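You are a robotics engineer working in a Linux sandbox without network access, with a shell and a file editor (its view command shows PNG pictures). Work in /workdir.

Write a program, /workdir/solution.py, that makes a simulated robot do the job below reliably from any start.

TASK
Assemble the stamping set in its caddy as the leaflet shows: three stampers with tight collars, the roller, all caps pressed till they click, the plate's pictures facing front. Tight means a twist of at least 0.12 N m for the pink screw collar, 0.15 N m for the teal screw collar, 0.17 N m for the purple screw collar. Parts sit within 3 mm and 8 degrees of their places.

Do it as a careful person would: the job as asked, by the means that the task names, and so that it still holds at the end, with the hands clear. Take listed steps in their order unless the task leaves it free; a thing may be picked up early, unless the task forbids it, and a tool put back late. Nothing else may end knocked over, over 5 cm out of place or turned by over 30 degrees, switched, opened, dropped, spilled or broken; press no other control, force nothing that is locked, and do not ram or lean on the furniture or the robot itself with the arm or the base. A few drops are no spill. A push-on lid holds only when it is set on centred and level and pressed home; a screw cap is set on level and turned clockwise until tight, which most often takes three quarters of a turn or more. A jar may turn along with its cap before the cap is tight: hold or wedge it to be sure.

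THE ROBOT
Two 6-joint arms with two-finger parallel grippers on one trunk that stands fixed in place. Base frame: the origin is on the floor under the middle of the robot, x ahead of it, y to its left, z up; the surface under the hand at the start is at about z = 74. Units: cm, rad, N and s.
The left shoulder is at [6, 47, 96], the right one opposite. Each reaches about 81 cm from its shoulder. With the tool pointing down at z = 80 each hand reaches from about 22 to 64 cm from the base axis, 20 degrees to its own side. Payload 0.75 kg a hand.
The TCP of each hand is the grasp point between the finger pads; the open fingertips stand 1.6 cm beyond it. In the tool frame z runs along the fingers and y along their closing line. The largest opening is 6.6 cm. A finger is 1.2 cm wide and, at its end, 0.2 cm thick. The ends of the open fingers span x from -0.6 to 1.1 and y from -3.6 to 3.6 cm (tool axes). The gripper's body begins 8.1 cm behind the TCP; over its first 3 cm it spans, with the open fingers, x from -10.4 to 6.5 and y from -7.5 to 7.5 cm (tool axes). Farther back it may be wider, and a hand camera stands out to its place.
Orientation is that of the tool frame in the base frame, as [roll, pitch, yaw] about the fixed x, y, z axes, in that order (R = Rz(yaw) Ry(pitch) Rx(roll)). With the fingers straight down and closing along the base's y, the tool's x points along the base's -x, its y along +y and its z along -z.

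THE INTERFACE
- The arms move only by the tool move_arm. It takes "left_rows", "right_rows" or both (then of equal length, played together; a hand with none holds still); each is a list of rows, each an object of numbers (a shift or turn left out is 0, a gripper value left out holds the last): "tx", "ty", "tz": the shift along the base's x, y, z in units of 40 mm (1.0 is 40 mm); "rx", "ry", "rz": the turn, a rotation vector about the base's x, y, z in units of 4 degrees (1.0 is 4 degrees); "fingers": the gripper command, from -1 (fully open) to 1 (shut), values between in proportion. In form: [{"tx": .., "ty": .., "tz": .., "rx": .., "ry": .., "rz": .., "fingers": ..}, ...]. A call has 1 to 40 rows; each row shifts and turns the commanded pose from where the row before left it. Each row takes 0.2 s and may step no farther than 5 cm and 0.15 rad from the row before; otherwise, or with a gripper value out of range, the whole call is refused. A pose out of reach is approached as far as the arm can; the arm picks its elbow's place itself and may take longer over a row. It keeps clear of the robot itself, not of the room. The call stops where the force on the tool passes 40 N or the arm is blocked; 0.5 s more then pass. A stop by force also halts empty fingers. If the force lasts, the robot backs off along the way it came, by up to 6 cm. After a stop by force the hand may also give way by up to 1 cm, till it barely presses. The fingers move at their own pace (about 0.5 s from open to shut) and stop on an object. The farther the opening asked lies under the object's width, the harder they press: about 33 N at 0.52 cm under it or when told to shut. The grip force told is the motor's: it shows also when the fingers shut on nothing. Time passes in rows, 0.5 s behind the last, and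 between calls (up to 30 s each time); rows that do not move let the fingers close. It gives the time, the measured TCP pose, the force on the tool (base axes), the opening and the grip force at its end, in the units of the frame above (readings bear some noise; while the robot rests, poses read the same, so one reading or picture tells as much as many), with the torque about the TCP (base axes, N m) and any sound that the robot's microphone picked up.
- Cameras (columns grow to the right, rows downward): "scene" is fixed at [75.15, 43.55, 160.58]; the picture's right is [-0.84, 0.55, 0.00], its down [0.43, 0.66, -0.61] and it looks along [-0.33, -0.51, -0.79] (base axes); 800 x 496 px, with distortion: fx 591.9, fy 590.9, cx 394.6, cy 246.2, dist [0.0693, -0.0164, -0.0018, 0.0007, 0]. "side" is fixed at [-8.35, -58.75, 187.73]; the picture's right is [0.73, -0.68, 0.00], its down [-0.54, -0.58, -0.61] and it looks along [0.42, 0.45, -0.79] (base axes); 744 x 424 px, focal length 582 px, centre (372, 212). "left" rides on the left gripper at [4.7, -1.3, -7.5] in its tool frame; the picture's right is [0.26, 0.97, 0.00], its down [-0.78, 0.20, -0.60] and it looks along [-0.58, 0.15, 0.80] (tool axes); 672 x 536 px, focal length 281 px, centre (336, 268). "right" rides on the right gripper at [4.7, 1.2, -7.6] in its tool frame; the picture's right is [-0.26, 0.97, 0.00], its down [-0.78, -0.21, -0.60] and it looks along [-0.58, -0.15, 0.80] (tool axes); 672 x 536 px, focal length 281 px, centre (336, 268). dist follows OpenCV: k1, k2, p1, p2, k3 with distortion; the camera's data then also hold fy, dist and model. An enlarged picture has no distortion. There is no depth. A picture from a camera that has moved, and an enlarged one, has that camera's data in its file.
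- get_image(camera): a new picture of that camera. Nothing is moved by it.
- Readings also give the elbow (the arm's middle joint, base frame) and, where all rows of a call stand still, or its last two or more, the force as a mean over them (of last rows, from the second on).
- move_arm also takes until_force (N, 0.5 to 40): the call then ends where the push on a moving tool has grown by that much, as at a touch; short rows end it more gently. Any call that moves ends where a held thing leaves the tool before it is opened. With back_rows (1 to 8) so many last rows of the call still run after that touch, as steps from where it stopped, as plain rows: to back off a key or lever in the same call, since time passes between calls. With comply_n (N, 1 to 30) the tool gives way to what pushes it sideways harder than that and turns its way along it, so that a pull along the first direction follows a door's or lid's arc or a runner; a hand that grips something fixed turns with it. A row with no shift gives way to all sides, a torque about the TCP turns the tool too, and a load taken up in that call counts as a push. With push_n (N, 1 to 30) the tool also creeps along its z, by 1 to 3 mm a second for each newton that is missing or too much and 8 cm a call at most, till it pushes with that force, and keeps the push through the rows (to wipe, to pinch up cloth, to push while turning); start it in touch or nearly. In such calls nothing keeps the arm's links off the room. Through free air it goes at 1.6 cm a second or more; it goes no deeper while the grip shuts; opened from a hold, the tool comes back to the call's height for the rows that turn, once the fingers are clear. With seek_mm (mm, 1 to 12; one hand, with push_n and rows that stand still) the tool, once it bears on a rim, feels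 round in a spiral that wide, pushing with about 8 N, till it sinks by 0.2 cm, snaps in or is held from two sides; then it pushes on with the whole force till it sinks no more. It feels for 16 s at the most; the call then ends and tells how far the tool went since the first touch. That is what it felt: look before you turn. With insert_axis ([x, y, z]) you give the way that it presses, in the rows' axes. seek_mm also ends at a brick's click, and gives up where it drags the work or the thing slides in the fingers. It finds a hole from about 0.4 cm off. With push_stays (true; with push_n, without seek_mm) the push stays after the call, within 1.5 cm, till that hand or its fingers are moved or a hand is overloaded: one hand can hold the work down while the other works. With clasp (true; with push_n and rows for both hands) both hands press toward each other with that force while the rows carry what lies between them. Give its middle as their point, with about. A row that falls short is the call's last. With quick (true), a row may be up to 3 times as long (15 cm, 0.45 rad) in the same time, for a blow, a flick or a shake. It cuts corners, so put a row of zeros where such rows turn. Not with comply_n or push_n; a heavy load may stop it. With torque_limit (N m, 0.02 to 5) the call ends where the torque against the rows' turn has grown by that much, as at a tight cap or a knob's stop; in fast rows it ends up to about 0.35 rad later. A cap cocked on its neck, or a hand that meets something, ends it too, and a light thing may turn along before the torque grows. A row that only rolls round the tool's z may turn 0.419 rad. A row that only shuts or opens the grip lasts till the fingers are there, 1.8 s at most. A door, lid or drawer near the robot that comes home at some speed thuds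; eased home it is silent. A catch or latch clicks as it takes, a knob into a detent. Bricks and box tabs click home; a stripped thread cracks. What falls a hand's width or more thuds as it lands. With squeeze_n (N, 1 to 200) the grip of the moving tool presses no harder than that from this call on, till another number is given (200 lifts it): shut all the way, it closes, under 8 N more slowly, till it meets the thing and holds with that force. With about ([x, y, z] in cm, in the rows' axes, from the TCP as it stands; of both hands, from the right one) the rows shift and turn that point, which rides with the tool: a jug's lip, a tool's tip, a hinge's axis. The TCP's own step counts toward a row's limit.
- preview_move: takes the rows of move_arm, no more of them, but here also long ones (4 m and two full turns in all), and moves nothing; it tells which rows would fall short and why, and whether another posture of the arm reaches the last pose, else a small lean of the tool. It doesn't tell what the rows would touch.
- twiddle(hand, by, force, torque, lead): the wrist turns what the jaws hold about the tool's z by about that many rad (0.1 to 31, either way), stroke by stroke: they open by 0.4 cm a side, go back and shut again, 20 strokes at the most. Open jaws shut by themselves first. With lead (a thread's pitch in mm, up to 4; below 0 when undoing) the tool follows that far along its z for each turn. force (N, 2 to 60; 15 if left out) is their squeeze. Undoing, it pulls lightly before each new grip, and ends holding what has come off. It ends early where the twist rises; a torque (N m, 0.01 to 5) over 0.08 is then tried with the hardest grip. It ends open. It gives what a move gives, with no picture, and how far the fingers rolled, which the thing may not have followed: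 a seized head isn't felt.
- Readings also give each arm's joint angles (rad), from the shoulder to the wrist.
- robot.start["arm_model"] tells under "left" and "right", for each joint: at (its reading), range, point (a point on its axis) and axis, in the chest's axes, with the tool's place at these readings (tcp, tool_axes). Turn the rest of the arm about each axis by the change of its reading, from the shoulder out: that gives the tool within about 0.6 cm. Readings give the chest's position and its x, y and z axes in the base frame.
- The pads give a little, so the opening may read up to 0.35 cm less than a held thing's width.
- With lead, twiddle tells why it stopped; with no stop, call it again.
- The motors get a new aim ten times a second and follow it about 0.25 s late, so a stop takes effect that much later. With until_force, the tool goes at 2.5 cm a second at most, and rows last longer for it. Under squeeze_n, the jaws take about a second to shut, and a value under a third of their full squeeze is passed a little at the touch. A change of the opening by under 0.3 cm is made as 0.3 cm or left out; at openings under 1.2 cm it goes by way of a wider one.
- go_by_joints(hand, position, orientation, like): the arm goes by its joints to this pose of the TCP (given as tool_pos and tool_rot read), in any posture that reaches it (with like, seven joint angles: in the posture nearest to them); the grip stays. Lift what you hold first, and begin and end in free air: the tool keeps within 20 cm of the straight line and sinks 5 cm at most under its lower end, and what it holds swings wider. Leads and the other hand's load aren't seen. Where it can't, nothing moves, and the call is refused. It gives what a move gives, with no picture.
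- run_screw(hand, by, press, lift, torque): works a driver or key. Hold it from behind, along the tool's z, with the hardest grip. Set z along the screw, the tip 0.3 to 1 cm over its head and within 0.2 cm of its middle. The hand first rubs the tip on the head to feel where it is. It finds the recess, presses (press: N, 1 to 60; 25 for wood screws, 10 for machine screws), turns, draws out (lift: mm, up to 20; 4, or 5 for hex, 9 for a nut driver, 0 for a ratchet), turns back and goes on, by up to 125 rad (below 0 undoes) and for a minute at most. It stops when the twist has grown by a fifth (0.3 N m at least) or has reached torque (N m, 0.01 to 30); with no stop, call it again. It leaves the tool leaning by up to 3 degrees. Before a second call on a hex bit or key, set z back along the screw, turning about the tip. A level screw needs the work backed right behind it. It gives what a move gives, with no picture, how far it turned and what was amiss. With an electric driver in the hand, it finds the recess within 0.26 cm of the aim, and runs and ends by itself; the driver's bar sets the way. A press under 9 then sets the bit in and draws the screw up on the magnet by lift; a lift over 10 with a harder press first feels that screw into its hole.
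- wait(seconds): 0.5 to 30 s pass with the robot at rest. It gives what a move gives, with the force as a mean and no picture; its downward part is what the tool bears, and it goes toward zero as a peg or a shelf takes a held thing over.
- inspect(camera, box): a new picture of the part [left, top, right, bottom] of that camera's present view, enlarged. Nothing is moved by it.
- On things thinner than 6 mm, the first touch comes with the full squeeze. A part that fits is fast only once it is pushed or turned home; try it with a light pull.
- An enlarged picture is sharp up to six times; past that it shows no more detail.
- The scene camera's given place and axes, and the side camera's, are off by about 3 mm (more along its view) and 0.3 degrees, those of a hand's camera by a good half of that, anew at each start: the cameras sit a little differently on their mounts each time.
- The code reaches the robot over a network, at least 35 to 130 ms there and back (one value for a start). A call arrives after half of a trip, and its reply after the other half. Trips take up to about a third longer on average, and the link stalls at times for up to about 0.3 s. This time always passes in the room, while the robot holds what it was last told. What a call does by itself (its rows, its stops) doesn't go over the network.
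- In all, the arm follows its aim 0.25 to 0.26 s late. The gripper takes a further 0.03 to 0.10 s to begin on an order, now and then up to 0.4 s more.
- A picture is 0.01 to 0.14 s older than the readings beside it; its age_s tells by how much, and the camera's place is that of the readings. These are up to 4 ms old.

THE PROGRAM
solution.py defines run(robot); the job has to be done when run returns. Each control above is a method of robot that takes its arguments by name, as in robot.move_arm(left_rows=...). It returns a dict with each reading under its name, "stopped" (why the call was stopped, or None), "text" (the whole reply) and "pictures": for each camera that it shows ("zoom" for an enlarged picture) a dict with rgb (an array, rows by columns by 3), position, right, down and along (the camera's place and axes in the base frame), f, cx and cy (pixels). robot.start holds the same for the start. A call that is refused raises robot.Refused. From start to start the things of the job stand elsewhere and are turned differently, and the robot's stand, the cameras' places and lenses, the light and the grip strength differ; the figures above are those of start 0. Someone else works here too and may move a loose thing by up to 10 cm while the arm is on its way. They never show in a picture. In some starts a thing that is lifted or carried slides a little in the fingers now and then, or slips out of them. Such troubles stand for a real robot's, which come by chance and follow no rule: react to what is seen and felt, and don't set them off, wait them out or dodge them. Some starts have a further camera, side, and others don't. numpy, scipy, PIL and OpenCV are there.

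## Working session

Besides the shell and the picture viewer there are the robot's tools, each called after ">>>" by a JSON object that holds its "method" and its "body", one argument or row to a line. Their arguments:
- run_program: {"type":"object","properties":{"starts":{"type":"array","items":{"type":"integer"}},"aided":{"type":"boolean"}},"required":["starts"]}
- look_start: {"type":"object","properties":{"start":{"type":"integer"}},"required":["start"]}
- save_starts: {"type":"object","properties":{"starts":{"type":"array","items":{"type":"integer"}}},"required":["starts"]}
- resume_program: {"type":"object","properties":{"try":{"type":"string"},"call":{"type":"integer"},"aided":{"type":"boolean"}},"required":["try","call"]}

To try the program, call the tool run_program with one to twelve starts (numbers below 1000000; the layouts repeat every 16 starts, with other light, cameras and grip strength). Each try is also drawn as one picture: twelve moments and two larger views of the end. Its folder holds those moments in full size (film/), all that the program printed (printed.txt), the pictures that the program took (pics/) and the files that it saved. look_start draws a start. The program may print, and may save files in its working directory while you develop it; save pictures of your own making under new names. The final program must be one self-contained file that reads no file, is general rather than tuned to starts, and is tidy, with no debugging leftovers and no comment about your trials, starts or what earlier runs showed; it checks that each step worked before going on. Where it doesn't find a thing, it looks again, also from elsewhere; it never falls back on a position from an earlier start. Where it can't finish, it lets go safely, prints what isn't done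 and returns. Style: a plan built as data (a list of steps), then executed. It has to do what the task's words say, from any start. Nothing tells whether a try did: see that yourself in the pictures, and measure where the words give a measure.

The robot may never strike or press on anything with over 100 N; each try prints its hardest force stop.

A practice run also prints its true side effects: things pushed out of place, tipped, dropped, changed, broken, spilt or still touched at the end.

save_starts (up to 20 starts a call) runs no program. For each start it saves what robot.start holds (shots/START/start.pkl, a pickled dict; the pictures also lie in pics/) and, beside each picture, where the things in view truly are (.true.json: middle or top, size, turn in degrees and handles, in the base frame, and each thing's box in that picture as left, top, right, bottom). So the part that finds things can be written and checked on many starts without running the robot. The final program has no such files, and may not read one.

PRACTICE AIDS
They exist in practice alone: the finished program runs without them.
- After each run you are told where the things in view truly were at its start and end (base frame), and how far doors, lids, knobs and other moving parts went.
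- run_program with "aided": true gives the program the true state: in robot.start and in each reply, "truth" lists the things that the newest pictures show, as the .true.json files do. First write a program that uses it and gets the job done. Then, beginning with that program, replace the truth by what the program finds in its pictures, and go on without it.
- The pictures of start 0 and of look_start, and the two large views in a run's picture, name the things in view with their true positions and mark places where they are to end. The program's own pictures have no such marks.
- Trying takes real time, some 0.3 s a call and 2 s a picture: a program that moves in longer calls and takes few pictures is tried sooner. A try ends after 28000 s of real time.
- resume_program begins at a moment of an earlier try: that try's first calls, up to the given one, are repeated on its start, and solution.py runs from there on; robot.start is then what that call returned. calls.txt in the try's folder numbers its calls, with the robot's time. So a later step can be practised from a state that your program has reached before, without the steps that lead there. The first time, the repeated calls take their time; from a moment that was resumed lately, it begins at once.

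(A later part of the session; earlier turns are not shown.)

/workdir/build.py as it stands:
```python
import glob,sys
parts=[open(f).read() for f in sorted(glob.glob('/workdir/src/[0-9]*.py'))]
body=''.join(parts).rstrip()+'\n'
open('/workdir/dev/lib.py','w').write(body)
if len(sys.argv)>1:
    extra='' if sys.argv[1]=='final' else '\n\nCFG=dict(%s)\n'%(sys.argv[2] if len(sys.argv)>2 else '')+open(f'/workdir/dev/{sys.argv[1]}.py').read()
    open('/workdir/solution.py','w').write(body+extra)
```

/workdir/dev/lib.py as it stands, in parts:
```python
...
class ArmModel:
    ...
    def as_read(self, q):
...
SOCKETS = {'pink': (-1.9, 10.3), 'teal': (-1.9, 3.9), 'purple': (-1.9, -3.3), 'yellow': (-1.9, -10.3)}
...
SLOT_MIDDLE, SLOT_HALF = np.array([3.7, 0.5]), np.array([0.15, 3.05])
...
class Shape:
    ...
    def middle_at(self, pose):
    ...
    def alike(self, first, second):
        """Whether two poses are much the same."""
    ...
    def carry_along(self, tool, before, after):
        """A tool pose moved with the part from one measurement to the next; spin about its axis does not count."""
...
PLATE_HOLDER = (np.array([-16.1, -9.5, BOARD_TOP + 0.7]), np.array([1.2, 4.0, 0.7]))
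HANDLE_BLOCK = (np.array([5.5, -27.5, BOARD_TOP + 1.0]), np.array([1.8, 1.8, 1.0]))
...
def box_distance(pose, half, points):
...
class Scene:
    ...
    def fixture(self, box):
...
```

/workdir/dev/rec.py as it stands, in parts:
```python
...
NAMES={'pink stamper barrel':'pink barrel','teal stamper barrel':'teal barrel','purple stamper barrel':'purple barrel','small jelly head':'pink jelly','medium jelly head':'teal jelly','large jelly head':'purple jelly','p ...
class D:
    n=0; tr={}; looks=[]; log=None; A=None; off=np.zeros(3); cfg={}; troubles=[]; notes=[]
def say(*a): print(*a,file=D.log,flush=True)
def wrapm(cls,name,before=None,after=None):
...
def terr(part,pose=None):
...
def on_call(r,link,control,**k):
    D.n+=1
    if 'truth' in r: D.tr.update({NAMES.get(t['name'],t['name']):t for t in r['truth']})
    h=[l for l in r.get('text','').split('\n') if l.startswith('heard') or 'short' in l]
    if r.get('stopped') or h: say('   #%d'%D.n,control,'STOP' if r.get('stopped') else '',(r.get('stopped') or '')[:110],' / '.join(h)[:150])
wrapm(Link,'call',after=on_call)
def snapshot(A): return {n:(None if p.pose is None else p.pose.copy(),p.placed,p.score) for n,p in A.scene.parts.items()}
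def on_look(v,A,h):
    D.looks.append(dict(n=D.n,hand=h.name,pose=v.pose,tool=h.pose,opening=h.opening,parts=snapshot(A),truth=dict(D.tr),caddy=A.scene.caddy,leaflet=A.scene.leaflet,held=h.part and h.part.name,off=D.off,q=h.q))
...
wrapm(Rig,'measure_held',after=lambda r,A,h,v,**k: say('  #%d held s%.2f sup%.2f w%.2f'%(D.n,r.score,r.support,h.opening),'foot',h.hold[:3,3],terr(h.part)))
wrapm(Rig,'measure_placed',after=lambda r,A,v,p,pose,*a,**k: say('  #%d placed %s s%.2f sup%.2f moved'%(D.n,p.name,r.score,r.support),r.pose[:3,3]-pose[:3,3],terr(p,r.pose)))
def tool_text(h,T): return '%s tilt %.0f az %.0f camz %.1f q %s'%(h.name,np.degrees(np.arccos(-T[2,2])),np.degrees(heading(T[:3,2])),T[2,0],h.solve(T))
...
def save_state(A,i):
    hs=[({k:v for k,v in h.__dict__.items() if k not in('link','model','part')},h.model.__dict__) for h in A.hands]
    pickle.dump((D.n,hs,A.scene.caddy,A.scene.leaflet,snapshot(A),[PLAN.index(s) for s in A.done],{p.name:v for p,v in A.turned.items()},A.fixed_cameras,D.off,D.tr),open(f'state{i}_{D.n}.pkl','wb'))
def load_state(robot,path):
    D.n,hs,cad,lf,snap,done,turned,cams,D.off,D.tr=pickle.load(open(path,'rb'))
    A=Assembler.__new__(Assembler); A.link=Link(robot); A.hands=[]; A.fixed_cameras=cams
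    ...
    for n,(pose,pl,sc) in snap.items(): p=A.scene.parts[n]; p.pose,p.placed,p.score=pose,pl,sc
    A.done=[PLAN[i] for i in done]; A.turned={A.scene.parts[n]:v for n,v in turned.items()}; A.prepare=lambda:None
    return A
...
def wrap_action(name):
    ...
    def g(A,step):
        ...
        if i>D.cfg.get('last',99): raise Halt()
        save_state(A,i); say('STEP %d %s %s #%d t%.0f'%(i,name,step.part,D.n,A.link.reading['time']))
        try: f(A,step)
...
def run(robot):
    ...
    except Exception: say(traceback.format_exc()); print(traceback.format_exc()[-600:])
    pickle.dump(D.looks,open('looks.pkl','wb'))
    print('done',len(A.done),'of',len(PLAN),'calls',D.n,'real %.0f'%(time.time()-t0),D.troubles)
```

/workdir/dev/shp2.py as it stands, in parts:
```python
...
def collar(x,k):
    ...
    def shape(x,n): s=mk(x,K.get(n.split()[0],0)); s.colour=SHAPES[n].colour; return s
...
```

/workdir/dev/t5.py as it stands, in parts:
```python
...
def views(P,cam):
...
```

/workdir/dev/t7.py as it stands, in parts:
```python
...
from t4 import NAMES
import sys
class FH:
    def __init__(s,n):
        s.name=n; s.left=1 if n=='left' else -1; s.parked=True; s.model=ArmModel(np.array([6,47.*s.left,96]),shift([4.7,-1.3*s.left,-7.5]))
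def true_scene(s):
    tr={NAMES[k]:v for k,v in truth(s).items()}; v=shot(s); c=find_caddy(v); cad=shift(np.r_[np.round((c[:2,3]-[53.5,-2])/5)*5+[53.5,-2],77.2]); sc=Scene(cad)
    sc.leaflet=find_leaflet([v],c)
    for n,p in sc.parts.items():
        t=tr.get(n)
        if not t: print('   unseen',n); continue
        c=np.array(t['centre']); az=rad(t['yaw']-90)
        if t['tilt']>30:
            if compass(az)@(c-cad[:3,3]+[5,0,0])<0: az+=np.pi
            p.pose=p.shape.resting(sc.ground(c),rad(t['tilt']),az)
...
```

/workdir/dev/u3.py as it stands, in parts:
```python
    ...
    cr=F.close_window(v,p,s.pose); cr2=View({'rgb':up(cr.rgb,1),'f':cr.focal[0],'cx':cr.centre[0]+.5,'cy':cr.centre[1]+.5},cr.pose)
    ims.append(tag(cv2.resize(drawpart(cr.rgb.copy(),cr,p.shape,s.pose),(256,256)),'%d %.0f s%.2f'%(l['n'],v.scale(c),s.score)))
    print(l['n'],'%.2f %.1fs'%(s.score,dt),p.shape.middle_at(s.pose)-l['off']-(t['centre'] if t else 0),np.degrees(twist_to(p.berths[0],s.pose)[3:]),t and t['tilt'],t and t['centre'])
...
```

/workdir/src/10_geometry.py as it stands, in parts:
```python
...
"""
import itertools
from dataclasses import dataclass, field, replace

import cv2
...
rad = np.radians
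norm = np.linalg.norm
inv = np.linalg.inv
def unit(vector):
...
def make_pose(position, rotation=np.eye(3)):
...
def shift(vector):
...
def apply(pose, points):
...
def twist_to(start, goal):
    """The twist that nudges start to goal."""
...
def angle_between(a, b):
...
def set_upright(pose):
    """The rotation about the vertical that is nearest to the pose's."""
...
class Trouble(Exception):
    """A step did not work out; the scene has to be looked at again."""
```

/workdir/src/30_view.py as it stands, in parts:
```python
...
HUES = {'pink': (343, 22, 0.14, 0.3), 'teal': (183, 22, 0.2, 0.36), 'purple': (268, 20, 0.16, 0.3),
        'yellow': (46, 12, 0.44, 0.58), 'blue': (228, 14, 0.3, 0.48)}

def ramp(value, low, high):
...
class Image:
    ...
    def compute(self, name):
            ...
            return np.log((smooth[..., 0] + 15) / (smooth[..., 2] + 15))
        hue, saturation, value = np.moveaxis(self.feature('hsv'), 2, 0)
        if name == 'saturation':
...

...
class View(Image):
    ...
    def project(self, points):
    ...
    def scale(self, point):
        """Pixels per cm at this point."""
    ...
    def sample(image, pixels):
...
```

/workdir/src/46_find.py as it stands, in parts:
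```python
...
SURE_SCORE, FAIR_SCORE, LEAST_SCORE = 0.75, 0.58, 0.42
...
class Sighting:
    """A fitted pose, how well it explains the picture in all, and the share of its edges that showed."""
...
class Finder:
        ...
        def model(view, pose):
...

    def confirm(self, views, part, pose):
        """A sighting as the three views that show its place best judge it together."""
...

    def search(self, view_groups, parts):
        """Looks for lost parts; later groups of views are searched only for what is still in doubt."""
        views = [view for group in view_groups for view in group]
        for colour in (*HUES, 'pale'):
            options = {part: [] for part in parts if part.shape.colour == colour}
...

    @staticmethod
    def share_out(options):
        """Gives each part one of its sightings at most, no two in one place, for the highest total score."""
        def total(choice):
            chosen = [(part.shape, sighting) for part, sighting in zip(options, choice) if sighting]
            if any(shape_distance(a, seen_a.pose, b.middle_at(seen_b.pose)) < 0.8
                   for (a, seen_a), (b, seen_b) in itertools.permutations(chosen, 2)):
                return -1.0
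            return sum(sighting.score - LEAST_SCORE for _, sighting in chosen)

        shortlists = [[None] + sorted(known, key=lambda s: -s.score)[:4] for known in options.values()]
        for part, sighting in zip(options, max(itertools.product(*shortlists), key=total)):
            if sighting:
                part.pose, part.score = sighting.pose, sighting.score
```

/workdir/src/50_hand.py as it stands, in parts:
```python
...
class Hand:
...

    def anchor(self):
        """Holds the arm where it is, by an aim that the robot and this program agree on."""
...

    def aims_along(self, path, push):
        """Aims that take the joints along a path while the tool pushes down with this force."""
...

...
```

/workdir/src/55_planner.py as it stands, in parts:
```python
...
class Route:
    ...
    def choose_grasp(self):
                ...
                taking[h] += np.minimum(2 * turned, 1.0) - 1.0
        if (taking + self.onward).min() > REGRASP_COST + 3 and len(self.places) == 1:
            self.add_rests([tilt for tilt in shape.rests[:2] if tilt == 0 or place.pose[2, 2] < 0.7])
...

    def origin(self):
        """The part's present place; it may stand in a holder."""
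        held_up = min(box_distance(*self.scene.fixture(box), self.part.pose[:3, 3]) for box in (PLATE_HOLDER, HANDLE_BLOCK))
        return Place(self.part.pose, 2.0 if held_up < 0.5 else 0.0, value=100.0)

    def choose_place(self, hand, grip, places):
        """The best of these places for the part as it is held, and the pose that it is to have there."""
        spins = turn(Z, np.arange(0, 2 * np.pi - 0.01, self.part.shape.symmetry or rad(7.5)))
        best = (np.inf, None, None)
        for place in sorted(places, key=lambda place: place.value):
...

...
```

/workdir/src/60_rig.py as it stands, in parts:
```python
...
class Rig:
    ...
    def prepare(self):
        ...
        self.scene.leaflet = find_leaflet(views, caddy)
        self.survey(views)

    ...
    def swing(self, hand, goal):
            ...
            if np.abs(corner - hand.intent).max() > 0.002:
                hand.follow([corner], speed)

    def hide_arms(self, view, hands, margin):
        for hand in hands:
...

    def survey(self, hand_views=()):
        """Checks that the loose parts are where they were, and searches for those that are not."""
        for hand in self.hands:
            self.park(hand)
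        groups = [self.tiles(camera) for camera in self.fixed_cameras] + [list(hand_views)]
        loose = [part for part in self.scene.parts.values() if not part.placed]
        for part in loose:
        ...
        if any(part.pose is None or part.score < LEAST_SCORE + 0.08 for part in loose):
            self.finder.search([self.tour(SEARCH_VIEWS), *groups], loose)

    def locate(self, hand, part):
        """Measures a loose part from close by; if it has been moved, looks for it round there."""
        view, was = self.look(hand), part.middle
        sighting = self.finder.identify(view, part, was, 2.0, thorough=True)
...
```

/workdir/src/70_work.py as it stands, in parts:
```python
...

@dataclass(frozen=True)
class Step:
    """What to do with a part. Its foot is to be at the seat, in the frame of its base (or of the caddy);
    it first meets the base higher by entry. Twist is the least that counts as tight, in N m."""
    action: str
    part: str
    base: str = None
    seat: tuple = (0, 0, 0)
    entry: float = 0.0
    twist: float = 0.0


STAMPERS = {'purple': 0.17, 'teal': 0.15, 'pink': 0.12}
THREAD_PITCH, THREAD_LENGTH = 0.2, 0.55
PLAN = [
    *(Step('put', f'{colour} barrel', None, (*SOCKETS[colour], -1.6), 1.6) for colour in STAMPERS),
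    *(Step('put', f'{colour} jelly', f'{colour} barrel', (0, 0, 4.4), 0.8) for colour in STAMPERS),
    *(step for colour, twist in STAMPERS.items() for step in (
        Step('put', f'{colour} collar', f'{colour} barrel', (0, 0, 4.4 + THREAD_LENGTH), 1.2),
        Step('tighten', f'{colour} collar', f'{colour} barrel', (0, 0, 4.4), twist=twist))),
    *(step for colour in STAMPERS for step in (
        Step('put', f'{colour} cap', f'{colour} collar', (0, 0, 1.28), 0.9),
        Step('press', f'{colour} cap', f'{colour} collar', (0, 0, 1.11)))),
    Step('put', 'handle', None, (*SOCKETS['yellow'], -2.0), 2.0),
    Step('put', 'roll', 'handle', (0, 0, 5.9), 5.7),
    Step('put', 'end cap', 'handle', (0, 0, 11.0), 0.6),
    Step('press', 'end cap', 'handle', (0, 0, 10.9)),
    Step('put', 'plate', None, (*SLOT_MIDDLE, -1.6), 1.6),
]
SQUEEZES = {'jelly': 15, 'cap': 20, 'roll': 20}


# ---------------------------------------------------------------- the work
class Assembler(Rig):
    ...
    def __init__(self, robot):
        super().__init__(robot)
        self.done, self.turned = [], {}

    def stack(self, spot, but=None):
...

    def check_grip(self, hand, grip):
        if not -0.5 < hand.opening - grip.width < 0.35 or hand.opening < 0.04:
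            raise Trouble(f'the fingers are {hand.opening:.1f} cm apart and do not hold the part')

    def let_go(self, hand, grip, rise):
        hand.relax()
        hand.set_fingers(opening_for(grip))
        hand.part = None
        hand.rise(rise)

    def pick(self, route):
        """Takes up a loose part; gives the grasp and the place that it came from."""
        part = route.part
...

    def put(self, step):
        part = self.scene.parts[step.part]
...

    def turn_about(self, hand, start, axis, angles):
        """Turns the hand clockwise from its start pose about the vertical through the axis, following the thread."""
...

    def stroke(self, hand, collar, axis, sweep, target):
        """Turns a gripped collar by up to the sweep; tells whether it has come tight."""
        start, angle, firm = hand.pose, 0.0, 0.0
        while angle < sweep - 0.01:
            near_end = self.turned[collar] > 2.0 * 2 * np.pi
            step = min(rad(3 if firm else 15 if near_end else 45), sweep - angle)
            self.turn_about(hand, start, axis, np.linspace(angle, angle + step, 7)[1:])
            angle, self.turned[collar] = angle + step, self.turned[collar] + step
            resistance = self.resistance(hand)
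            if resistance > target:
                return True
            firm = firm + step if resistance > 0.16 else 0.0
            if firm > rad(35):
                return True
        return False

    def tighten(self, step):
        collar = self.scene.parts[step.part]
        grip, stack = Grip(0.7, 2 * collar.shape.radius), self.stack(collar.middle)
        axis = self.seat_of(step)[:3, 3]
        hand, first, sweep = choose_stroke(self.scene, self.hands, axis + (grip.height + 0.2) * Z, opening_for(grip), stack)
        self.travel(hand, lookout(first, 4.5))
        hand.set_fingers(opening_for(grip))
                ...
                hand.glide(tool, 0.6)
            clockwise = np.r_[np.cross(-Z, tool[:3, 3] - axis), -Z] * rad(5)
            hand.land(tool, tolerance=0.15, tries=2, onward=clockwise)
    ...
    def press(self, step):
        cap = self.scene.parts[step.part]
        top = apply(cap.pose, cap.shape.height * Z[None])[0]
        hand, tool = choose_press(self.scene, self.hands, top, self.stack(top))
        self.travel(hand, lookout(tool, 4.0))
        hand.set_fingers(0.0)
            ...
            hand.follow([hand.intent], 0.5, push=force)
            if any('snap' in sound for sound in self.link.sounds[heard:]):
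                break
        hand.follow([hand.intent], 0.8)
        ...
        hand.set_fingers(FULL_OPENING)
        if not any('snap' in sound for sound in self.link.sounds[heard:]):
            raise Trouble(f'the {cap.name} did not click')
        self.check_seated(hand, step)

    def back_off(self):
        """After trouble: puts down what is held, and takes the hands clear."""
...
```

View /workdir/tmp/a.png

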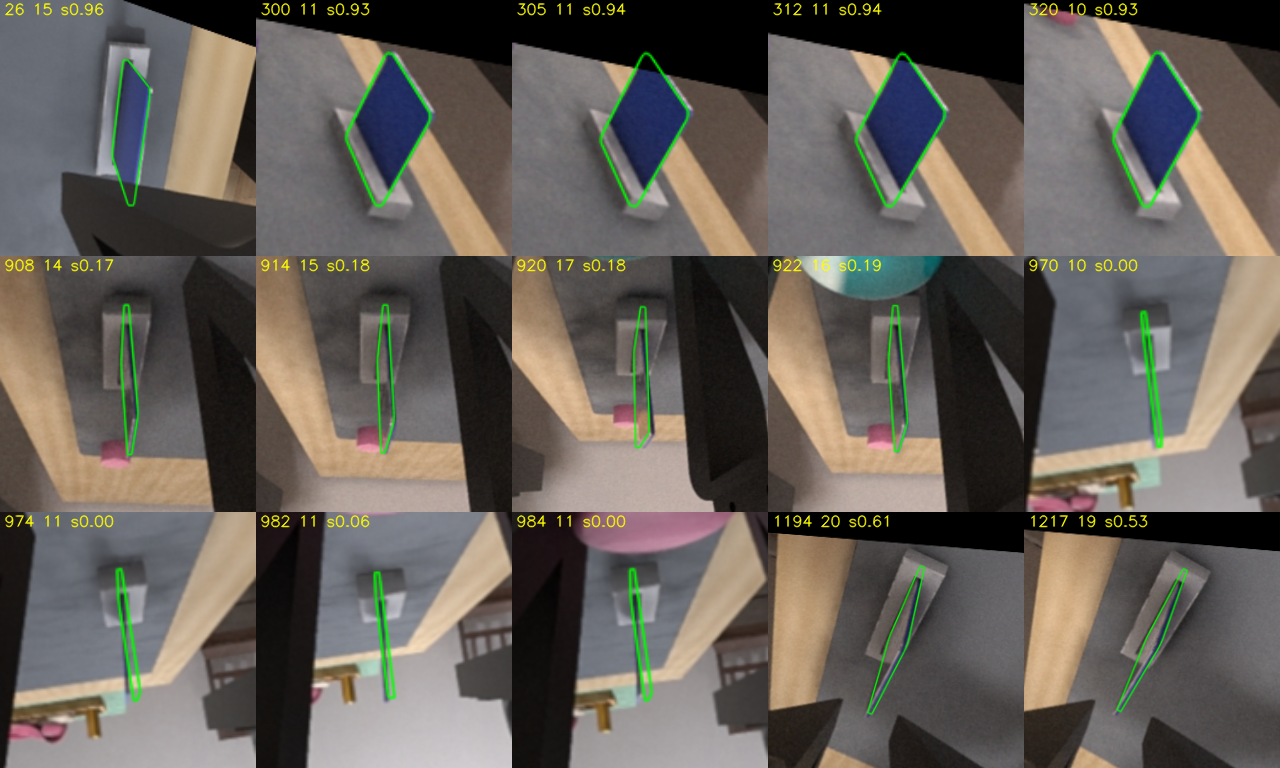

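```bash
cd /workdir; cat > dev/ed.py <<'E'
def sub(path,a,b,n=1):
    path='/workdir/src/'+path if not path.startswith('/') else path
    s=open(path).read(); assert a in s,(path,a); open(path,'w').write(s.replace(a,b,n))
def between(path,a,b,new):
    path='/workdir/src/'+path if not path.startswith('/') else path
    s=open(path).read(); i=s.index(a); j=s.index(b,i) if b else len(s); open(path,'w').write(s[:i]+new+s[j:])
E
cd dev; python - <<'E'
from ed import *
sub('30_view.py',"""        hue, saturation, value =""","""        if name == 'blue':
            red, green, blue = np.moveaxis(smooth, 2, 0)
            blueness = (blue - np.maximum(green, 2 * red - green)) / (blue + 30)
            usual = np.clip(np.percentile(blueness[self.clear > 0], 60) if self.clear.any() else 0, 0, 0.13)
            return ramp(blueness, usual + 0.03, usual + 0.2)
        hue, saturation, value =""")
sub('30_view.py',", 'blue': (228, 14, 0.3, 0.48)}","}")
sub('46_find.py',"(*HUES, 'pale')","(*HUES, 'blue', 'pale')")
E
python ../build.py; sed -i 's/ims.append(tag(cv2.resize(drawpart(cr.rgb.copy()/ims.append(tag(cv2.resize(drawpart(np.repeat((cr.evidence("blue")*255).astype(np.uint8)[...,None],3,2)/' u3.py; python u3.py; python t5.py scene,cal 21 25 26 31
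```

```text
26 0.99 0.1s [ 0.45 -0.84  0.02] [-0.04  1.96  0.08] 2 [32.4, -11.5, 77.8]
300 0.97 0.1s [ 0.05 -0.01 -0.03] [-0.03  1.4  -0.51] 2 [32.4, -11.5, 77.8]
305 0.98 0.1s [ 0.06 -0.   -0.05] [-0.12  1.22 -0.5 ] 2 [32.4, -11.5, 77.8]
312 0.98 0.1s [ 0.07 -0.03 -0.01] [ 0.05  1.44 -0.47] 2 [32.4, -11.5, 77.8]
320 0.98 0.1s [ 0.04 -0.02 -0.02] [ 0.23  1.39 -0.53] 2 [32.4, -11.5, 77.8]
908 0.80 0.1s [ 0.11  0.12 -0.01] [0.39 5.74 0.65] 5 [32.5, -11.5, 77.8]
914 0.79 0.1s [0.13 0.02 0.01] [0.69 5.15 0.57] 5 [32.5, -11.5, 77.8]
920 0.63 0.3s [ 0.11 -0.16  0.01] [-0.11  4.2   0.06] 5 [32.5, -11.5, 77.8]
922 0.76 0.1s [ 0.13 -0.09 -0.03] [0.64 5.48 0.74] 5 [32.5, -11.5, 77.8]
970 0.53 0.2s [ 0.04 -0.19 -0.07] [0.08 5.03 1.04] 5 [32.5, -11.5, 77.8]
974 0.54 0.1s [ 0.14 -0.03 -0.06] [-0.37  3.09  0.74] 5 [32.5, -11.5, 77.8]
982 0.49 0.2s [ 0.07  0.23 -0.02] [-0.03  6.    1.  ] 5 [32.5, -11.5, 77.8]
984 0.47 0.2s [ 0.13 -0.08 -0.04] [-0.12  4.37 -0.16] 5 [32.5, -11.5, 77.8]
1194 0.95 0.2s [0.15 0.05 0.02] [0.86 5.9  0.69] 5 [32.5, -11.5, 77.8]
1217 0.94 0.2s [0.15 0.07 0.03] [0.63 5.31 0.61] 5 [32.5, -11.5, 77.8]
1240 0.94 0.2s [0.14 0.08 0.01] [0.37 5.45 0.64] 5 [32.5, -11.5, 77.8]
16
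21 35.0s   median score 0.86; pink barrel e0.1 tilt 87/87 az 22/22 s0.88; teal barrel e0.3 tilt 90/87 az 171/0 s0.76; handle e0.3 tilt 80/80 az -2/21 s0.85
25 27.1s   median score 0.89; handle e0.1 tilt 80/80 az -89/81 s0.83
26 41.4s   median score 0.83; teal barrel e0.2 tilt 87/87 az -16/-21 s0.80; purple barrel e0.3 tilt 89/87 az 97/-87 s0.75
31 30.6s   median score 0.84; teal jelly e0.2 tilt 99/99 az 86/-87 s0.53
```

View /workdir/tmp/a.png

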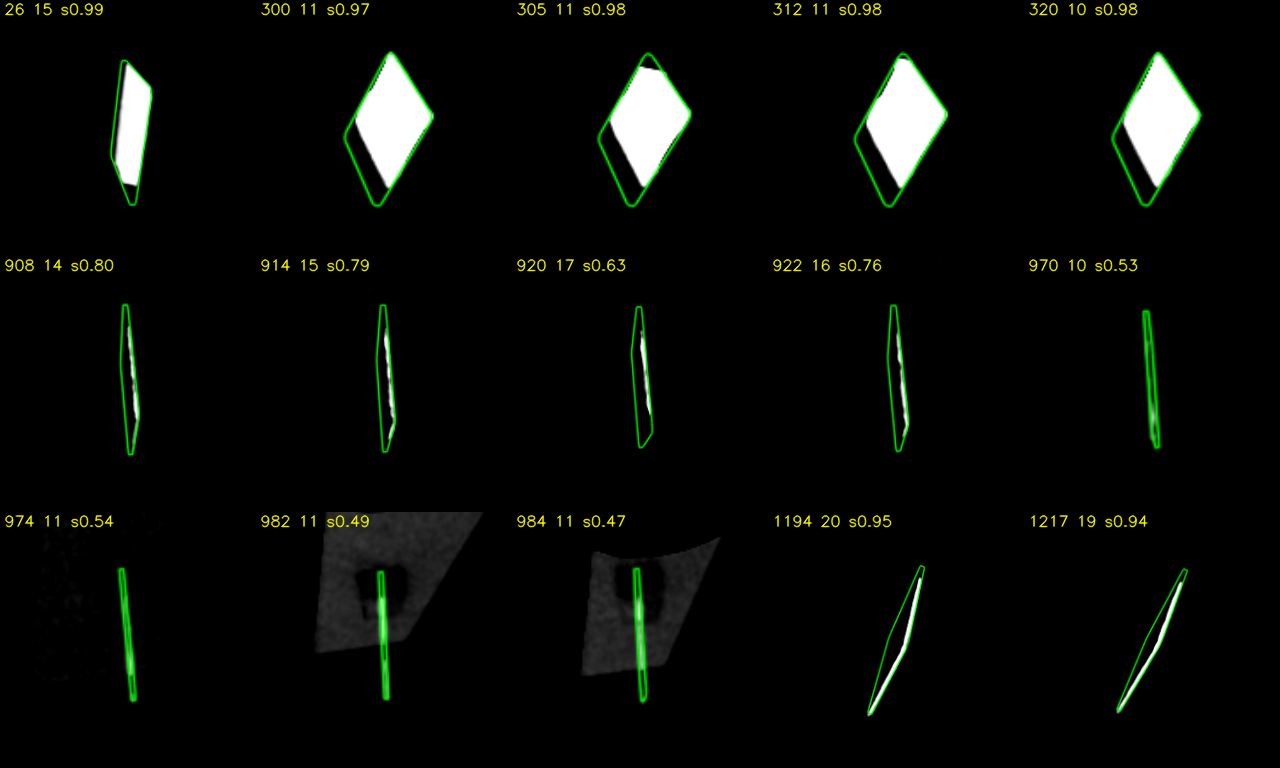

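```bash
cd /workdir/dev; python - <<'E'
from ed import *
sub('30_view.py',"""            usual = np.clip(np.percentile(blueness[self.clear > 0], 60) if self.clear.any() else 0, 0, 0.13)
""","""            behind = [blueness[self.zones == zone] for zone in np.unique(self.zones)]
            usual = np.clip(max(np.percentile(values, 35) for values in behind if values.size > blueness.size / 12), 0, 0.13)
""")
between('50_hand.py','    def anchor(self)','    def aims_along','''    def restate(self):
        """Tells the robot the aim anew, since rows tell only steps and their errors add up."""
        pose = self.model.as_read(self.aim)
        try:
            self.link.call('go_by_joints', hand=self.name, position=pose[:3, 3].tolist(),
                           orientation=Rotation.from_matrix(pose[:3, :3]).as_euler('xyz').tolist(),
                           like=self.reading('joint angles').tolist())
        except Trouble:
            return False
        return True

    def anchor(self):
        """Holds the arm where it is."""
        self.intent, self.side = self.q, np.zeros(6)
        self.aim = self.intent - sticking(self.intent)[0]
        if not self.restate():
            self.aim = self.q

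''')
sub('60_rig.py',"""                hand.follow([corner], speed)
""","""                hand.follow([corner], speed)
        hand.restate()
""")
between('55_planner.py','    def origin(self)','    def choose_place','''    def origin(self):
        """The part's present place; it may stand in a holder or sit askew in its seat."""
        seat = self.places[0]
        if self.part.shape.alike(seat.pose, self.part.pose):
            return Place(self.part.pose, seat.entry, seat.stack, value=100.0)
        held_up = min(box_distance(*self.scene.fixture(box), self.part.pose[:3, 3]) for box in (PLATE_HOLDER, HANDLE_BLOCK))
        return Place(self.part.pose, 2.0 if held_up < 0.5 else 0.0, value=100.0)

''')
sub('55_planner.py',"> REGRASP_COST + 3 and len(self.places) == 1:","> REGRASP_COST + 3 and all(place.is_seat for place in self.places):")
W='70_work.py'
between(W,'@dataclass(frozen=True)','SQUEEZES','''@dataclass(frozen=True)
class Step:
    """What to do with a part of a unit. Its foot is to be at the seat, in the frame of its base (or of the caddy);
    it first meets the base higher by entry. Twist is the least that counts as tight, in N m."""
    unit: str
    action: str
    part: str
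    base: str = None
    seat: tuple = (0, 0, 0)
    entry: float = 0.0
    twist: float = 0.0


STAMPERS = {'purple': 0.17, 'teal': 0.15, 'pink': 0.12}
THREAD_PITCH, THREAD_LENGTH = 0.2, 0.55
PLAN = [
    *(Step(colour, 'put', f'{colour} barrel', None, (*SOCKETS[colour], -1.6), 1.6) for colour in STAMPERS),
    *(Step(colour, 'put', f'{colour} jelly', f'{colour} barrel', (0, 0, 4.4), 0.8) for colour in STAMPERS),
    *(step for colour, twist in STAMPERS.items() for step in (
        Step(colour, 'put', f'{colour} collar', f'{colour} barrel', (0, 0, 4.4 + THREAD_LENGTH), 1.2),
        Step(colour, 'tighten', f'{colour} collar', f'{colour} barrel', (0, 0, 4.4), twist=twist))),
    *(step for colour in STAMPERS for step in (
        Step(colour, 'put', f'{colour} cap', f'{colour} collar', (0, 0, 1.28), 0.9),
        Step(colour, 'press', f'{colour} cap', f'{colour} collar', (0, 0, 1.11)))),
    Step('roller', 'put', 'handle', None, (*SOCKETS['yellow'], -2.0), 2.0),
    Step('roller', 'put', 'roll', 'handle', (0, 0, 5.9), 5.7),
    Step('roller', 'put', 'end cap', 'handle', (0, 0, 11.0), 0.6),
    Step('roller', 'press', 'end cap', 'handle', (0, 0, 10.9)),
    Step('plate', 'put', 'plate', None, (*SLOT_MIDDLE, -1.6), 1.6),
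]
MOST_TRIES = 6
''')
sub(W,"""        self.done, self.turned = [], {}
""","""        self.done, self.tries = set(), Counter()
        self.turned, self.fast = {}, set()
""")
sub('10_geometry.py',"import itertools\n","import itertools\nfrom collections import Counter\n")
sub(W,"""    def check_grip(self, hand, grip):
        if not -0.5 < hand.opening - grip.width < 0.35 or hand.opening < 0.04:
""","""    def sits(self, step):
        \"\"\"Whether a part, as last seen, is in its seat. One that was screwed or clicked on is not taken off again.\"\"\"
        part, seat = self.scene.parts[step.part], self.seat_of(step)
        if part in self.fast or self.turned.get(part, 0) > np.pi:
            return part.shape.alike(seat, part.pose)
        off = part.middle - part.shape.middle_at(seat)
        return norm(off[:2]) < 0.35 and abs(off[2]) < 0.3 and angle_between(part.pose[:3, 2], Z) < rad(8)

    @staticmethod
    def grips(hand, grip):
        return -0.5 < hand.opening - grip.width < 0.35 and hand.opening > 0.04

    def check_grip(self, hand, grip):
        if not self.grips(hand, grip):
""")
between(W,'    def pick(self','    @staticmethod\n    def come_down','''    def approach(self, route):
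        """Brings a hand over a loose part and measures it from there; gives the grasp."""
        part = route.part
        for _ in range(5):
            grasp = route.choose_grasp()
            hand, seen = grasp.hand, part.pose
            self.travel(hand, lookout(grasp.tool, grasp.rise + 2))
            hand.set_fingers(opening_for(grasp.grip))
            self.locate(hand, part)
            if not part.shape.alike(seen, part.pose):
                continue
            grasp = route.choose_grasp()
            if grasp.hand is not hand or norm(twist_to(hand.pose, grasp.tool)[3:]) > 0.5:
                continue
            seen = part.pose
            hand.set_fingers(opening_for(grasp.grip))
            hand.land(shift(grasp.rise * Z) @ grasp.tool, tolerance=0.12, tries=2)
            self.locate(hand, part)
            if part.shape.alike(seen, part.pose):
                return replace(grasp, tool=part.shape.carry_along(grasp.tool, seen, part.pose))
            hand.rise(2.0)
        raise Trouble(f'the {part.name} looks different each time')

    def pick(self, part, grasp, origin):
        """Takes up a part and measures how it sits in the fingers."""
        hand, grip = grasp.hand, grasp.grip
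        self.come_down(hand, grasp.tool, grasp.rise)
        hand.set_fingers(0.0, SQUEEZES.get(part.shape.kind, FULL_SQUEEZE))
        self.check_grip(hand, grip)
        hold = inv(hand.pose) @ part.pose
        hand.part, hand.hold = part, shift(-(hold @ np.r_[0, grip.aside, grip.height, 1])[1] * Y) @ hold
        self.fast.discard(part)
        self.turned.pop(part, None)
        self.measure_held(hand, self.look(hand), grounded=True)
        hand.glide(shift((origin.entry + 2.0) * Z) @ hand.pose, 0.6)
        self.check_grip(hand, grip)
        self.measure_held(hand, self.look(hand))

''')
between(W,'    def put(self','    def turn_about','''    def deliver(self, route, step, grasp, origin):
        """Sets the held part in its seat, or down for another grasp; if that fails, back where it came from."""
        hand, part = grasp.hand, route.part
        place, goal = route.choose_place(hand, grasp.grip, route.places + [origin])
        if place is None:
            place, goal = origin, origin.pose
        if place.is_seat:
            part.berths.append(self.seat_of(step))
        try:
            self.set_down(hand, grasp.grip, step, place, goal)
        except Trouble:
            if self.grips(hand, grasp.grip) and place is not origin:
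                hand.relax()
                hand.rise(np.clip(place.entry + 1.5 - self.height_over(hand, goal), 0.5, 8))
                self.set_down(hand, grasp.grip, step, origin, route.choose_place(hand, grasp.grip, [origin])[1])
            raise
        part.pose, part.placed = hand.pose @ hand.hold, place.is_seat
        if place.is_seat and part.shape.kind == 'collar':
            self.start_thread(hand, part)
        self.let_go(hand, grasp.grip, route.rise(place, grasp.grip))

    def put(self, step):
        part = self.scene.parts[step.part]
        if part.pose is None:
            raise Trouble(f'the {part.name} is not to be seen')
        route = Route(self.scene, self.hands, part, self.seats_for(step))
        for _ in range(5):
            grasp, heard = self.approach(route), len(self.link.sounds)
            if self.sits(step):
                part.placed = True
                return
            origin = route.origin()
            self.pick(part, grasp, origin)
            self.deliver(route, step, grasp, origin)
            if part.placed:
                if part.shape.kind == 'cap' and self.clicked(heard):
                    self.fast.add(part)
                return self.check_seated(grasp.hand, step)
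        raise Trouble(f'the {part.name} could not be brought to its place')

    def clicked(self, since):
        return any('snap' in sound for sound in self.link.sounds[since:])

    def check_seated(self, hand, step):
        """Looks whether a part stands in its seat."""
        part, seat = self.scene.parts[step.part], self.seat_of(step)
        part.pose = make_pose(seat[:3, 3], set_upright(part.pose))
        hand.glide(hand.pose_at(hand.intent) @ shift(-1.0 * Z))
        sighting = self.finder.fit_berthed(self.look(hand), part, part.pose)
        if sighting.support > 0.45:
            part.pose = sighting.pose
        if max(sighting.score, sighting.support) < LEAST_SCORE or not self.sits(step):
            self.undo(part)
            raise Trouble(f'the {part.name} does not sit right')

''')
between(W,'    def stroke(self','    def tighten','''    def stroke(self, hand, collar, axis, sweep, target):
        """Turns a gripped collar by up to the sweep, the slower the nearer the thread's end; tells whether it is tight."""
        start, angle, firm = hand.pose, 0.0, 0.0
        while angle < sweep - 0.01:
            turns = self.turned[collar] / (2 * np.pi)
            step = min(rad(3 if firm else 45 if turns < 2.2 else 15 if turns < 2.8 else 7.5), sweep - angle)
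            self.turn_about(hand, start, axis, np.linspace(angle, angle + step, 7)[1:])
            angle, self.turned[collar] = angle + step, self.turned[collar] + step
            resistance = self.resistance(hand)
            if resistance > target:
                return True
            firm = firm + step if resistance > 0.11 else 0.0
            if firm > rad(35) and resistance > 0.7 * target:
                return True
        return False

''')
sub(W,"""        collar = self.scene.parts[step.part]
""","""        collar = self.scene.parts[step.part]
        if collar in self.fast:
            return
        self.turned.setdefault(collar, 0.0)
""")
sub(W,"""            clockwise = np.r_""","""            hand.restate()
            clockwise = np.r_""")
sub(W,"""            hand.set_fingers(opening_for(grip))
            if tight:
                break
""","""            hand.set_fingers(opening_for(grip))
            collar.pose = make_pose(axis + left * Z, collar.pose[:3, :3])
            if tight:
                self.fast.add(collar)
                break
""")
sub(W,"""        cap = self.scene.parts[step.part]
""","""        cap = self.scene.parts[step.part]
        if cap in self.fast:
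            return
""")
sub(W,"            if any('snap' in sound for sound in self.link.sounds[heard:]):\n","            if self.clicked(heard):\n                self.fast.add(cap)\n")
sub(W,"        if not any('snap' in sound for sound in self.link.sounds[heard:]):\n            raise","        if not self.clicked(heard):\n            raise")
between(W,'    def back_off(self',None,'''    def undo(self, part):
        """Counts a part as loose again, and the steps with it and those that build on it as open."""
        first = next(step for step in PLAN if step.part == part.name)
        for step in PLAN[PLAN.index(first):]:
            if step.unit == first.unit:
                self.done.discard(step)
                self.scene.parts[step.part].placed = False

    def back_off(self):
        """Opens the fingers and takes the hands clear."""
        for hand in self.hands:
            if hand.parked:
                continue
            if hand.part:
                hand.part.pose, hand.part = hand.pose @ hand.hold, None
            hand.relax()
            hand.set_fingers(min(hand.opening + FINGER_ROOM, FULL_OPENING))
            hand.rise(5.0)
            self.park(hand)

    def review(self):
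        """Looks whether the top part of each unit is still in its place, and where the loose parts are."""
        groups = self.overview()
        for name in dict.fromkeys(step.unit for step in PLAN):
            for step in reversed([step for step in PLAN if step.unit == name and step.action == 'put' and step in self.done]):
                part = self.scene.parts[step.part]
                if self.finder.judge(sum(groups, []), part) > 0.3:
                    break
                part.berths.append(part.pose)
                self.undo(part)
        self.survey(groups)

    def next_step(self):
        """The first open step that can be taken."""
        given_up = set()
        for step in PLAN:
            if step not in self.done and step.unit not in given_up:
                if self.tries[step] < MOST_TRIES:
                    return step
                given_up.add(step.unit)

    def assemble(self):
        self.prepare()
        while step := self.next_step():
            self.tries[step] += 1
            try:
                getattr(self, step.action)(step)
                self.done.add(step)
                if self.next_step():
                    continue
            except Trouble as trouble:
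                print(f'{step.action} the {step.part}: {trouble}')
            for recovery in (self.back_off, self.review):
                insist(recovery)


def insist(action):
    """Tries an action up to three times."""
    for _ in range(2):
        try:
            return action()
        except Trouble as trouble:
            print(trouble)
    return action()


def run(robot):
    assembler = Assembler(robot)
    try:
        assembler.assemble()
    except Trouble as trouble:
        print(f'giving up: {trouble}')
    for step in PLAN:
        if step not in assembler.done:
            print(f'not done: {step.action} the {step.part}')
''')
sub('60_rig.py','''    def survey(self, hand_views=()):
        """Checks that the loose parts are where they were, and searches for those that are not."""
        for hand in self.hands:
            self.park(hand)
        groups = [self.tiles(camera) for camera in self.fixed_cameras] + [list(hand_views)]
''','''    def overview(self):
        """The enlarged views of each fixed camera, with both hands out of the way."""
        for hand in self.hands:
            self.park(hand)
        return [self.tiles(camera) for camera in self.fixed_cameras]

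    def survey(self, groups):
        """Checks that the loose parts are where they were, and searches for those that are not."""
''')
sub('60_rig.py',"        self.survey(views)","        self.survey(self.overview() + [views])")
sub('60_rig.py',"""            self.finder.search([self.tour(SEARCH_VIEWS), *groups], loose)
""","""            self.finder.search([self.tour(SEARCH_VIEWS), *groups], loose)
        for part in loose:
            if part.pose is None and part.berths:
                part.pose = part.berths[-1]
""")
between('46_find.py','    def confirm(self','    def search','''    @staticmethod
    def best_views(views, shape, pose):
        """The three views, at most, that show a place best."""
        points, middle = apply(pose, shape.points[::5]), shape.middle_at(pose)
        merits = [view.sample(view.clear, view.project(points)).mean() ** 6 * min(view.scale(middle), 25) for view in views]
        return [views[index] for index in np.argsort(merits)[::-1][:3] if merits[index] >= min(5, max(merits))]

    def confirm(self, views, part, pose):
        """A sighting as the views that show its place best judge it together."""
        sightings = [self.fit_resting(view, part, pose, 0.8) for view in self.best_views(views, part.shape, pose)]
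        sightings.sort(key=lambda s: -s.score)
        return Sighting(sightings[0].pose, np.average([s.score for s in sightings], weights=(3, 2, 1)[:len(sightings)]))

    def judge(self, views, part):
        """How well a part that has been put in its place shows there."""
        return max(self.fit_standing(view, part, part.pose, 2.0).score for view in self.best_views(views, part.shape, part.pose))

''')
E
python - <<'E'
from ed import *
R='/workdir/dev/rec.py'
sub(R,"    if 'truth' in r: D.tr.update({NAMES.get(t['name'],t['name']):t for t in r['truth']})\n","""    if 'truth' in r:
        for t in r['truth']:
            n=NAMES.get(t['name'],t['name']); o=D.tr.get(n); D.tr[n]=t
            if o and n!=D.busy and n not in D.dirty and (norm(np.subtract(t['centre'],o['centre']))>.45 or abs(t['tilt']-o['tilt'])>10): say('   #%d MOVED'%D.n,n,o['centre'],o['tilt'],'->',t['centre'],t['tilt'])
            if n!=D.busy: D.dirty.discard(n)
""")
sub(R,"n=0; tr={};","busy=None; dirty=set(); n=0; tr={};")
sub(R,"wrapm(Rig,'measure_placed',after=lambda r,A,v,p,pose,*a,**k: say('  #%d placed %s s%.2f sup%.2f moved'%(D.n,p.name,r.score,r.support),r.pose[:3,3]-pose[:3,3],terr(p,r.pose)))",
"""import sys
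def caller(k=3): return sys._getframe(k).f_code.co_name
def on_fit(r,F,v,p,pose,*a,**k):
    if caller() in('line_up','tighten','check_seated','judge','<genexpr>'): say('  #%d %s %s s%.2f sup%.2f moved'%(D.n,caller(),p.name,r.score,r.support),r.pose[:3,3]-pose[:3,3],terr(p,r.pose))
wrapm(Finder,'fit_standing',after=on_fit); wrapm(Finder,'fit_berthed',after=on_fit)
def on_pick(A,p,*a): D.busy=p.name; D.dirty.add(p.name)
wrapm(Assembler,'pick',on_pick)
wrapm(Assembler,'back_off',lambda A:setattr(D,'busy',None))
def resid(h):
    m,half=sticking(h.intent); return ((h.q-(h.aim+m-h.side*half))*1e3).round()
def after_restate(r,h):
    if D.cfg.get('verbose') or not r or abs(resid(h)-D.r0).max()>12: say('     restate',r,h.name,D.r0,'->',resid(h))
wrapm(Hand,'restate',lambda h:setattr(D,'r0',resid(h)),after_restate)""")
sub(R,"[PLAN.index(s) for s in A.done],{p.name:v for p,v in A.turned.items()},A.fixed_cameras,D.off,D.tr)","[PLAN.index(s) for s in A.done],{p.name:v for p,v in A.turned.items()},A.fixed_cameras,D.off,D.tr,[p.name for p in A.fast],{n:p.berths for n,p in A.scene.parts.items()})")
sub(R,"D.n,hs,cad,lf,snap,done,turned,cams,D.off,D.tr=pickle.load","D.n,hs,cad,lf,snap,done,turned,cams,D.off,D.tr,*more=pickle.load")
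sub(R,"    A.done=[PLAN[i] for i in done];","    A.tries=Counter(); A.fast={A.scene.parts[n] for n in (more[0] if more else [])}\n    if more:\n        for n,b in more[1].items(): A.scene.parts[n].berths=b\n    A.done={PLAN[i] for i in done};")
sub(R,"        save_state(A,i);","        D.busy=step.part if name!='put' else None; save_state(A,i);")
sub(R,"    pickle.dump(D.looks","    for h in A.hands:\n        if not h.parked: print('not parked',h.name)\n    pickle.dump(D.looks")
E
cd ..; python build.py rec "troubles=3,verbose=1,state='/workdir/runs/021_start1/state22_1186.pkl'"; python -c "import solution"; cd dev; python t7.py 2 12
```

```text
2 [48.5 -7. ] [ 65.26 -12.22]
    TROUBLE no grasp takes the teal barrel to its place
    plate: [r t23 az90 cz-0.4 h5.0 c0.1 -> r t23 az90 cz-0.4 c0.1 v0.0]
    ['r t10 az102 cz-0.2 sw105', 'r t22 az122 cz-0.4 sw75', 'l t16 az-40 cz-0.3 sw75'] 35s
12 [53.5 -2. ] [69.28  0.83]
    TROUBLE no grasp takes the teal barrel to its place
    pink collar: [r t45 az-15 cz-0.7 h1.1 c1.3 -> r t45 az75 cz-0.7 c5.5 v0.0]
    plate: [l t45 az-90 cz-0.7 h5.0 c0.3 -> l t45 az-85 cz-0.7 c5.1 v2.0]
    ['r t22 az95 cz-0.4 sw105', 'l t22 az0 cz-0.4 sw90', 'l t22 az-40 cz-0.4 sw75'] 29s
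```

>>> {"method": "resume_program", "body": {
  "try": "021_start1",
  "call": 1186,
  "aided": true
}}

```text
start 1: the program ran to its end; ended at 1969 s after 73 calls; force stops 0; side effects: none; picture: runs/022_start1/film.png
truly, at the start (base frame, cm): pink stamper barrel middle [57.1, 6.2, 77.4], turned 66.0 degrees; small jelly head middle [42.3, 31.3, 74.9], turned -90.0 degrees; teal stamper barrel middle [57.4, 29.4, 77.4], turned -80.0 degrees; medium jelly head middle [34.9, 28.2, 76.0], turned 126.0 degrees; purple stamper barrel middle [32.3, 16.6, 77.4], turned -25.0 degrees; large jelly head middle [45.7, 22.1, 76.0], turned -113.0 degrees; roller handle middle [60.4, -21.8, 79.8], turned 87.0 degrees; refill roll middle [46.9, -31.3, 77.2], turned -90.0 degrees; winter picture plate middle [32.4, -11.5, 77.8], turned -90.0 degrees; pink screw collar middle [54.0, -21.0, 75.6], turned -90.0 degrees; pink dust cap middle [32.3, -29.5, 75.8], turned -90.0 degrees; teal screw collar middle [39.5, -29.5, 75.6], turned -90.0 degrees; teal dust cap middle [31.1, -0.9, 75.8], turned -142.0 degrees; purple screw collar middle [39.5, -21.2, 75.6], turned -90.0 degrees; purple dust cap middle [31.9, 8.2, 75.8], turned 38.0 degrees; yellow end cap middle [46.7, -21.2, 75.4], turned -90.0 degrees
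truly, at the end (base frame, cm): pink stamper barrel middle [46.5, 8.4, 78.2], turned 149.0 degrees; teal stamper barrel middle [46.6, 2.0, 78.2], turned -90.0 degrees; purple stamper barrel middle [46.5, -5.2, 78.2], turned 28.0 degrees; roller handle middle [46.5, -12.2, 81.0], turned -15.0 degrees; refill roll middle [46.5, -12.1, 83.5], turned 104.0 degrees; winter picture plate middle [52.0, -1.4, 78.6], turned -90.0 degrees; pink screw collar middle [46.5, 8.4, 80.8], turned -26.0 degrees; pink dust cap middle [46.5, 8.4, 82.1], turned -116.0 degrees; teal screw collar middle [46.6, 2.0, 80.8], turned 81.0 degrees; teal dust cap middle [46.6, 2.0, 82.1], turned -128.0 degrees; purple screw collar middle [46.5, -5.2, 80.8], turned 33.0 degrees; purple dust cap middle [46.5, -5.2, 82.1], turned -74.0 degrees; yellow end cap middle [46.5, -12.2, 86.6], turned 175.0 degrees; grey parts board middle [43.5, -2.0, 75.3], turned -90.0 degrees
done 23 of 23 calls 1259 real 54 []
```

```bash
cd /workdir; cat runs/022_start1/log.txt | cut -c1-170
```

```text
STEP 22 put plate #1186 t1873
  grasp left tilt 36 az -103 camz -0.6 q [-1.    0.89  1.15 -0.68  0.74  0.91] h5.0 rise 2.8 4 0.2s
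     restate True right [  8. -18.  17.   0.  -2.   5.] -> [ 8. -4. 17. -0. -3. -2.]
     restate True left [ 2. -9. 15. -5. -8. -4.] -> [ 3. -0.  2. -6. -5. -2.]
  #1196 locate s0.96 [ 33.02 -12.45  77.78]  err [ 0.17 -0.06 -0.02] tilt 6/5
  grasp left tilt 37 az -97 camz -0.6 q [-1.    0.85  1.24 -0.69  0.64  0.96] h5.0 rise 2.6 4 0.2s
     land 2 [-0.1  -0.15 -0.01] trim [ 3. -0.  4. -3.  1.  6.]
  #1202 locate s0.92 [ 32.98 -12.28  77.92]  err [0.13 0.1  0.12] tilt 6/5
     land 1 [-0.04 -0.07 -0.04] trim [ 3. -0.  4. -3.  1.  6.]
   #1208 look left: not registered
  #1208 held s0.96 sup0.96 w0.11 foot [1.63 0.07 6.18]  err [ 0.15 -0.08  0.11] tilt 6/6
  #1210 held s0.94 sup0.94 w0.11 foot [0.91 0.09 6.47]  err [ 0.14 -0.16  0.12] tilt 11/8
  place seat left tilt 28 az -91 camz -0.5 q [-0.67  1.11  0.6  -0.42  1.15  0.98]
     restate True left [  2. -14.  19.  -3. -17.   8.] -> [  2.  -6.  14.  -3. -16.   8.]
  #1215 held s0.95 sup0.95 w0.11 foot [0.82 0.11 6.48]  err [ 0.13 -0.15  0.08] tilt 1/4
     land 4 [ 0.21 -0.14  0.34] trim [ 1. -3. 18. -4. -5.  2.]
  #1224 held s0.96 sup0.96 w0.11 foot [0.8  0.11 6.47]  err [ 0.1  -0.12  0.07] tilt 1/5
     land 3 [0.01 0.01 0.06] trim [ 0.  3.  3. -1.  0. -0.]
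  #1231 held s0.96 sup0.96 w0.11 foot [0.85 0.12 6.46]  err [ 0.09 -0.16  0.12] tilt 1/5
  #1231 lower from [0.02 0.07 2.02] [ 0.5 -0.5  0.1]
  #1235 lowered True [ 0.17  0.07 -0.11] F [10.  -5.1  9.6]
  #1240 check_seated plate s0.79 sup0.79 moved [ 0.06  0.32 -0.06]  err [ 0.14  0.19 -0.06] tilt 2/2
  => truth [52.0, -1.4, 78.6] tilt 2 yaw -90.0 off seat [-0.2  0.1 -0. ]
     restate True left [ -8. -11.   7.  -1.   5.  -7.] -> [ -6. -10.   6.  -1.   7.  -4.]
  #1259 <genexpr> purple cap s0.81 sup0.98 moved [-0.03 -0.12  0.09]  err [ 0.09 -0.21  0.1 ] tilt 1/0
  #1259 <genexpr> purple cap s0.70 sup0.91 moved [-0.12 -0.07  0.02]  err [-0.   -0.16  0.03] tilt 1/0
  #1259 <genexpr> purple cap s0.79 sup0.99 moved [-0.02 -0.12  0.08]  err [ 0.11 -0.21  0.09] tilt 1/0
  #1259 <genexpr> teal cap s0.81 sup0.97 moved [-0.05 -0.15  0.05]  err [ 0.05 -0.25  0.03] tilt 1/0
  #1259 <genexpr> teal cap s0.80 sup0.97 moved [-0.05 -0.16  0.05]  err [ 0.04 -0.27  0.02] tilt 1/0
  #1259 <genexpr> teal cap s0.63 sup0.80 moved [-0.14 -0.09  0.02]  err [-0.07 -0.19 -0.  ] tilt 1/0
  #1259 <genexpr> pink cap s0.80 sup0.95 moved [ 0.01 -0.17  0.03]  err [ 0.11 -0.17  0.08] tilt 1/0
  #1259 <genexpr> pink cap s0.80 sup0.97 moved [ 0.01 -0.16  0.04]  err [ 0.1  -0.16  0.08] tilt 1/0
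  #1259 <genexpr> pink cap s0.75 sup0.92 moved [-0.07 -0.1   0.  ]  err [ 0.01 -0.09  0.05] tilt 1/0
  #1259 <genexpr> end cap s0.96 sup0.99 moved [-0.03 -0.1   0.04]  err [ 0.05 -0.09  0.14] tilt 0/0
  #1259 <genexpr> end cap s0.96 sup1.00 moved [-0.04 -0.09  0.04]  err [ 0.05 -0.08  0.14] tilt 0/0
  #1259 <genexpr> end cap s0.94 sup1.00 moved [-0.03 -0.04  0.02]  err [ 0.06 -0.03  0.12] tilt 0/0
  #1259 <genexpr> plate s0.80 sup0.80 moved [-0.06 -0.2   0.29]  err [0.09 0.02 0.24] tilt 2/2
  #1259 <genexpr> plate s0.87 sup0.87 moved [-0.14 -0.08  0.25]  err [0.05 0.08 0.19] tilt 2/2
  #1259 <genexpr> plate s0.99 sup0.99 moved [ 0.08 -0.1   0.05]  err [ 0.19  0.09 -0.01] tilt 3/2
 #1259 survey 0s caddy [48.85 -2.89 77.2 ] leaflet [68.73  4.39]
```

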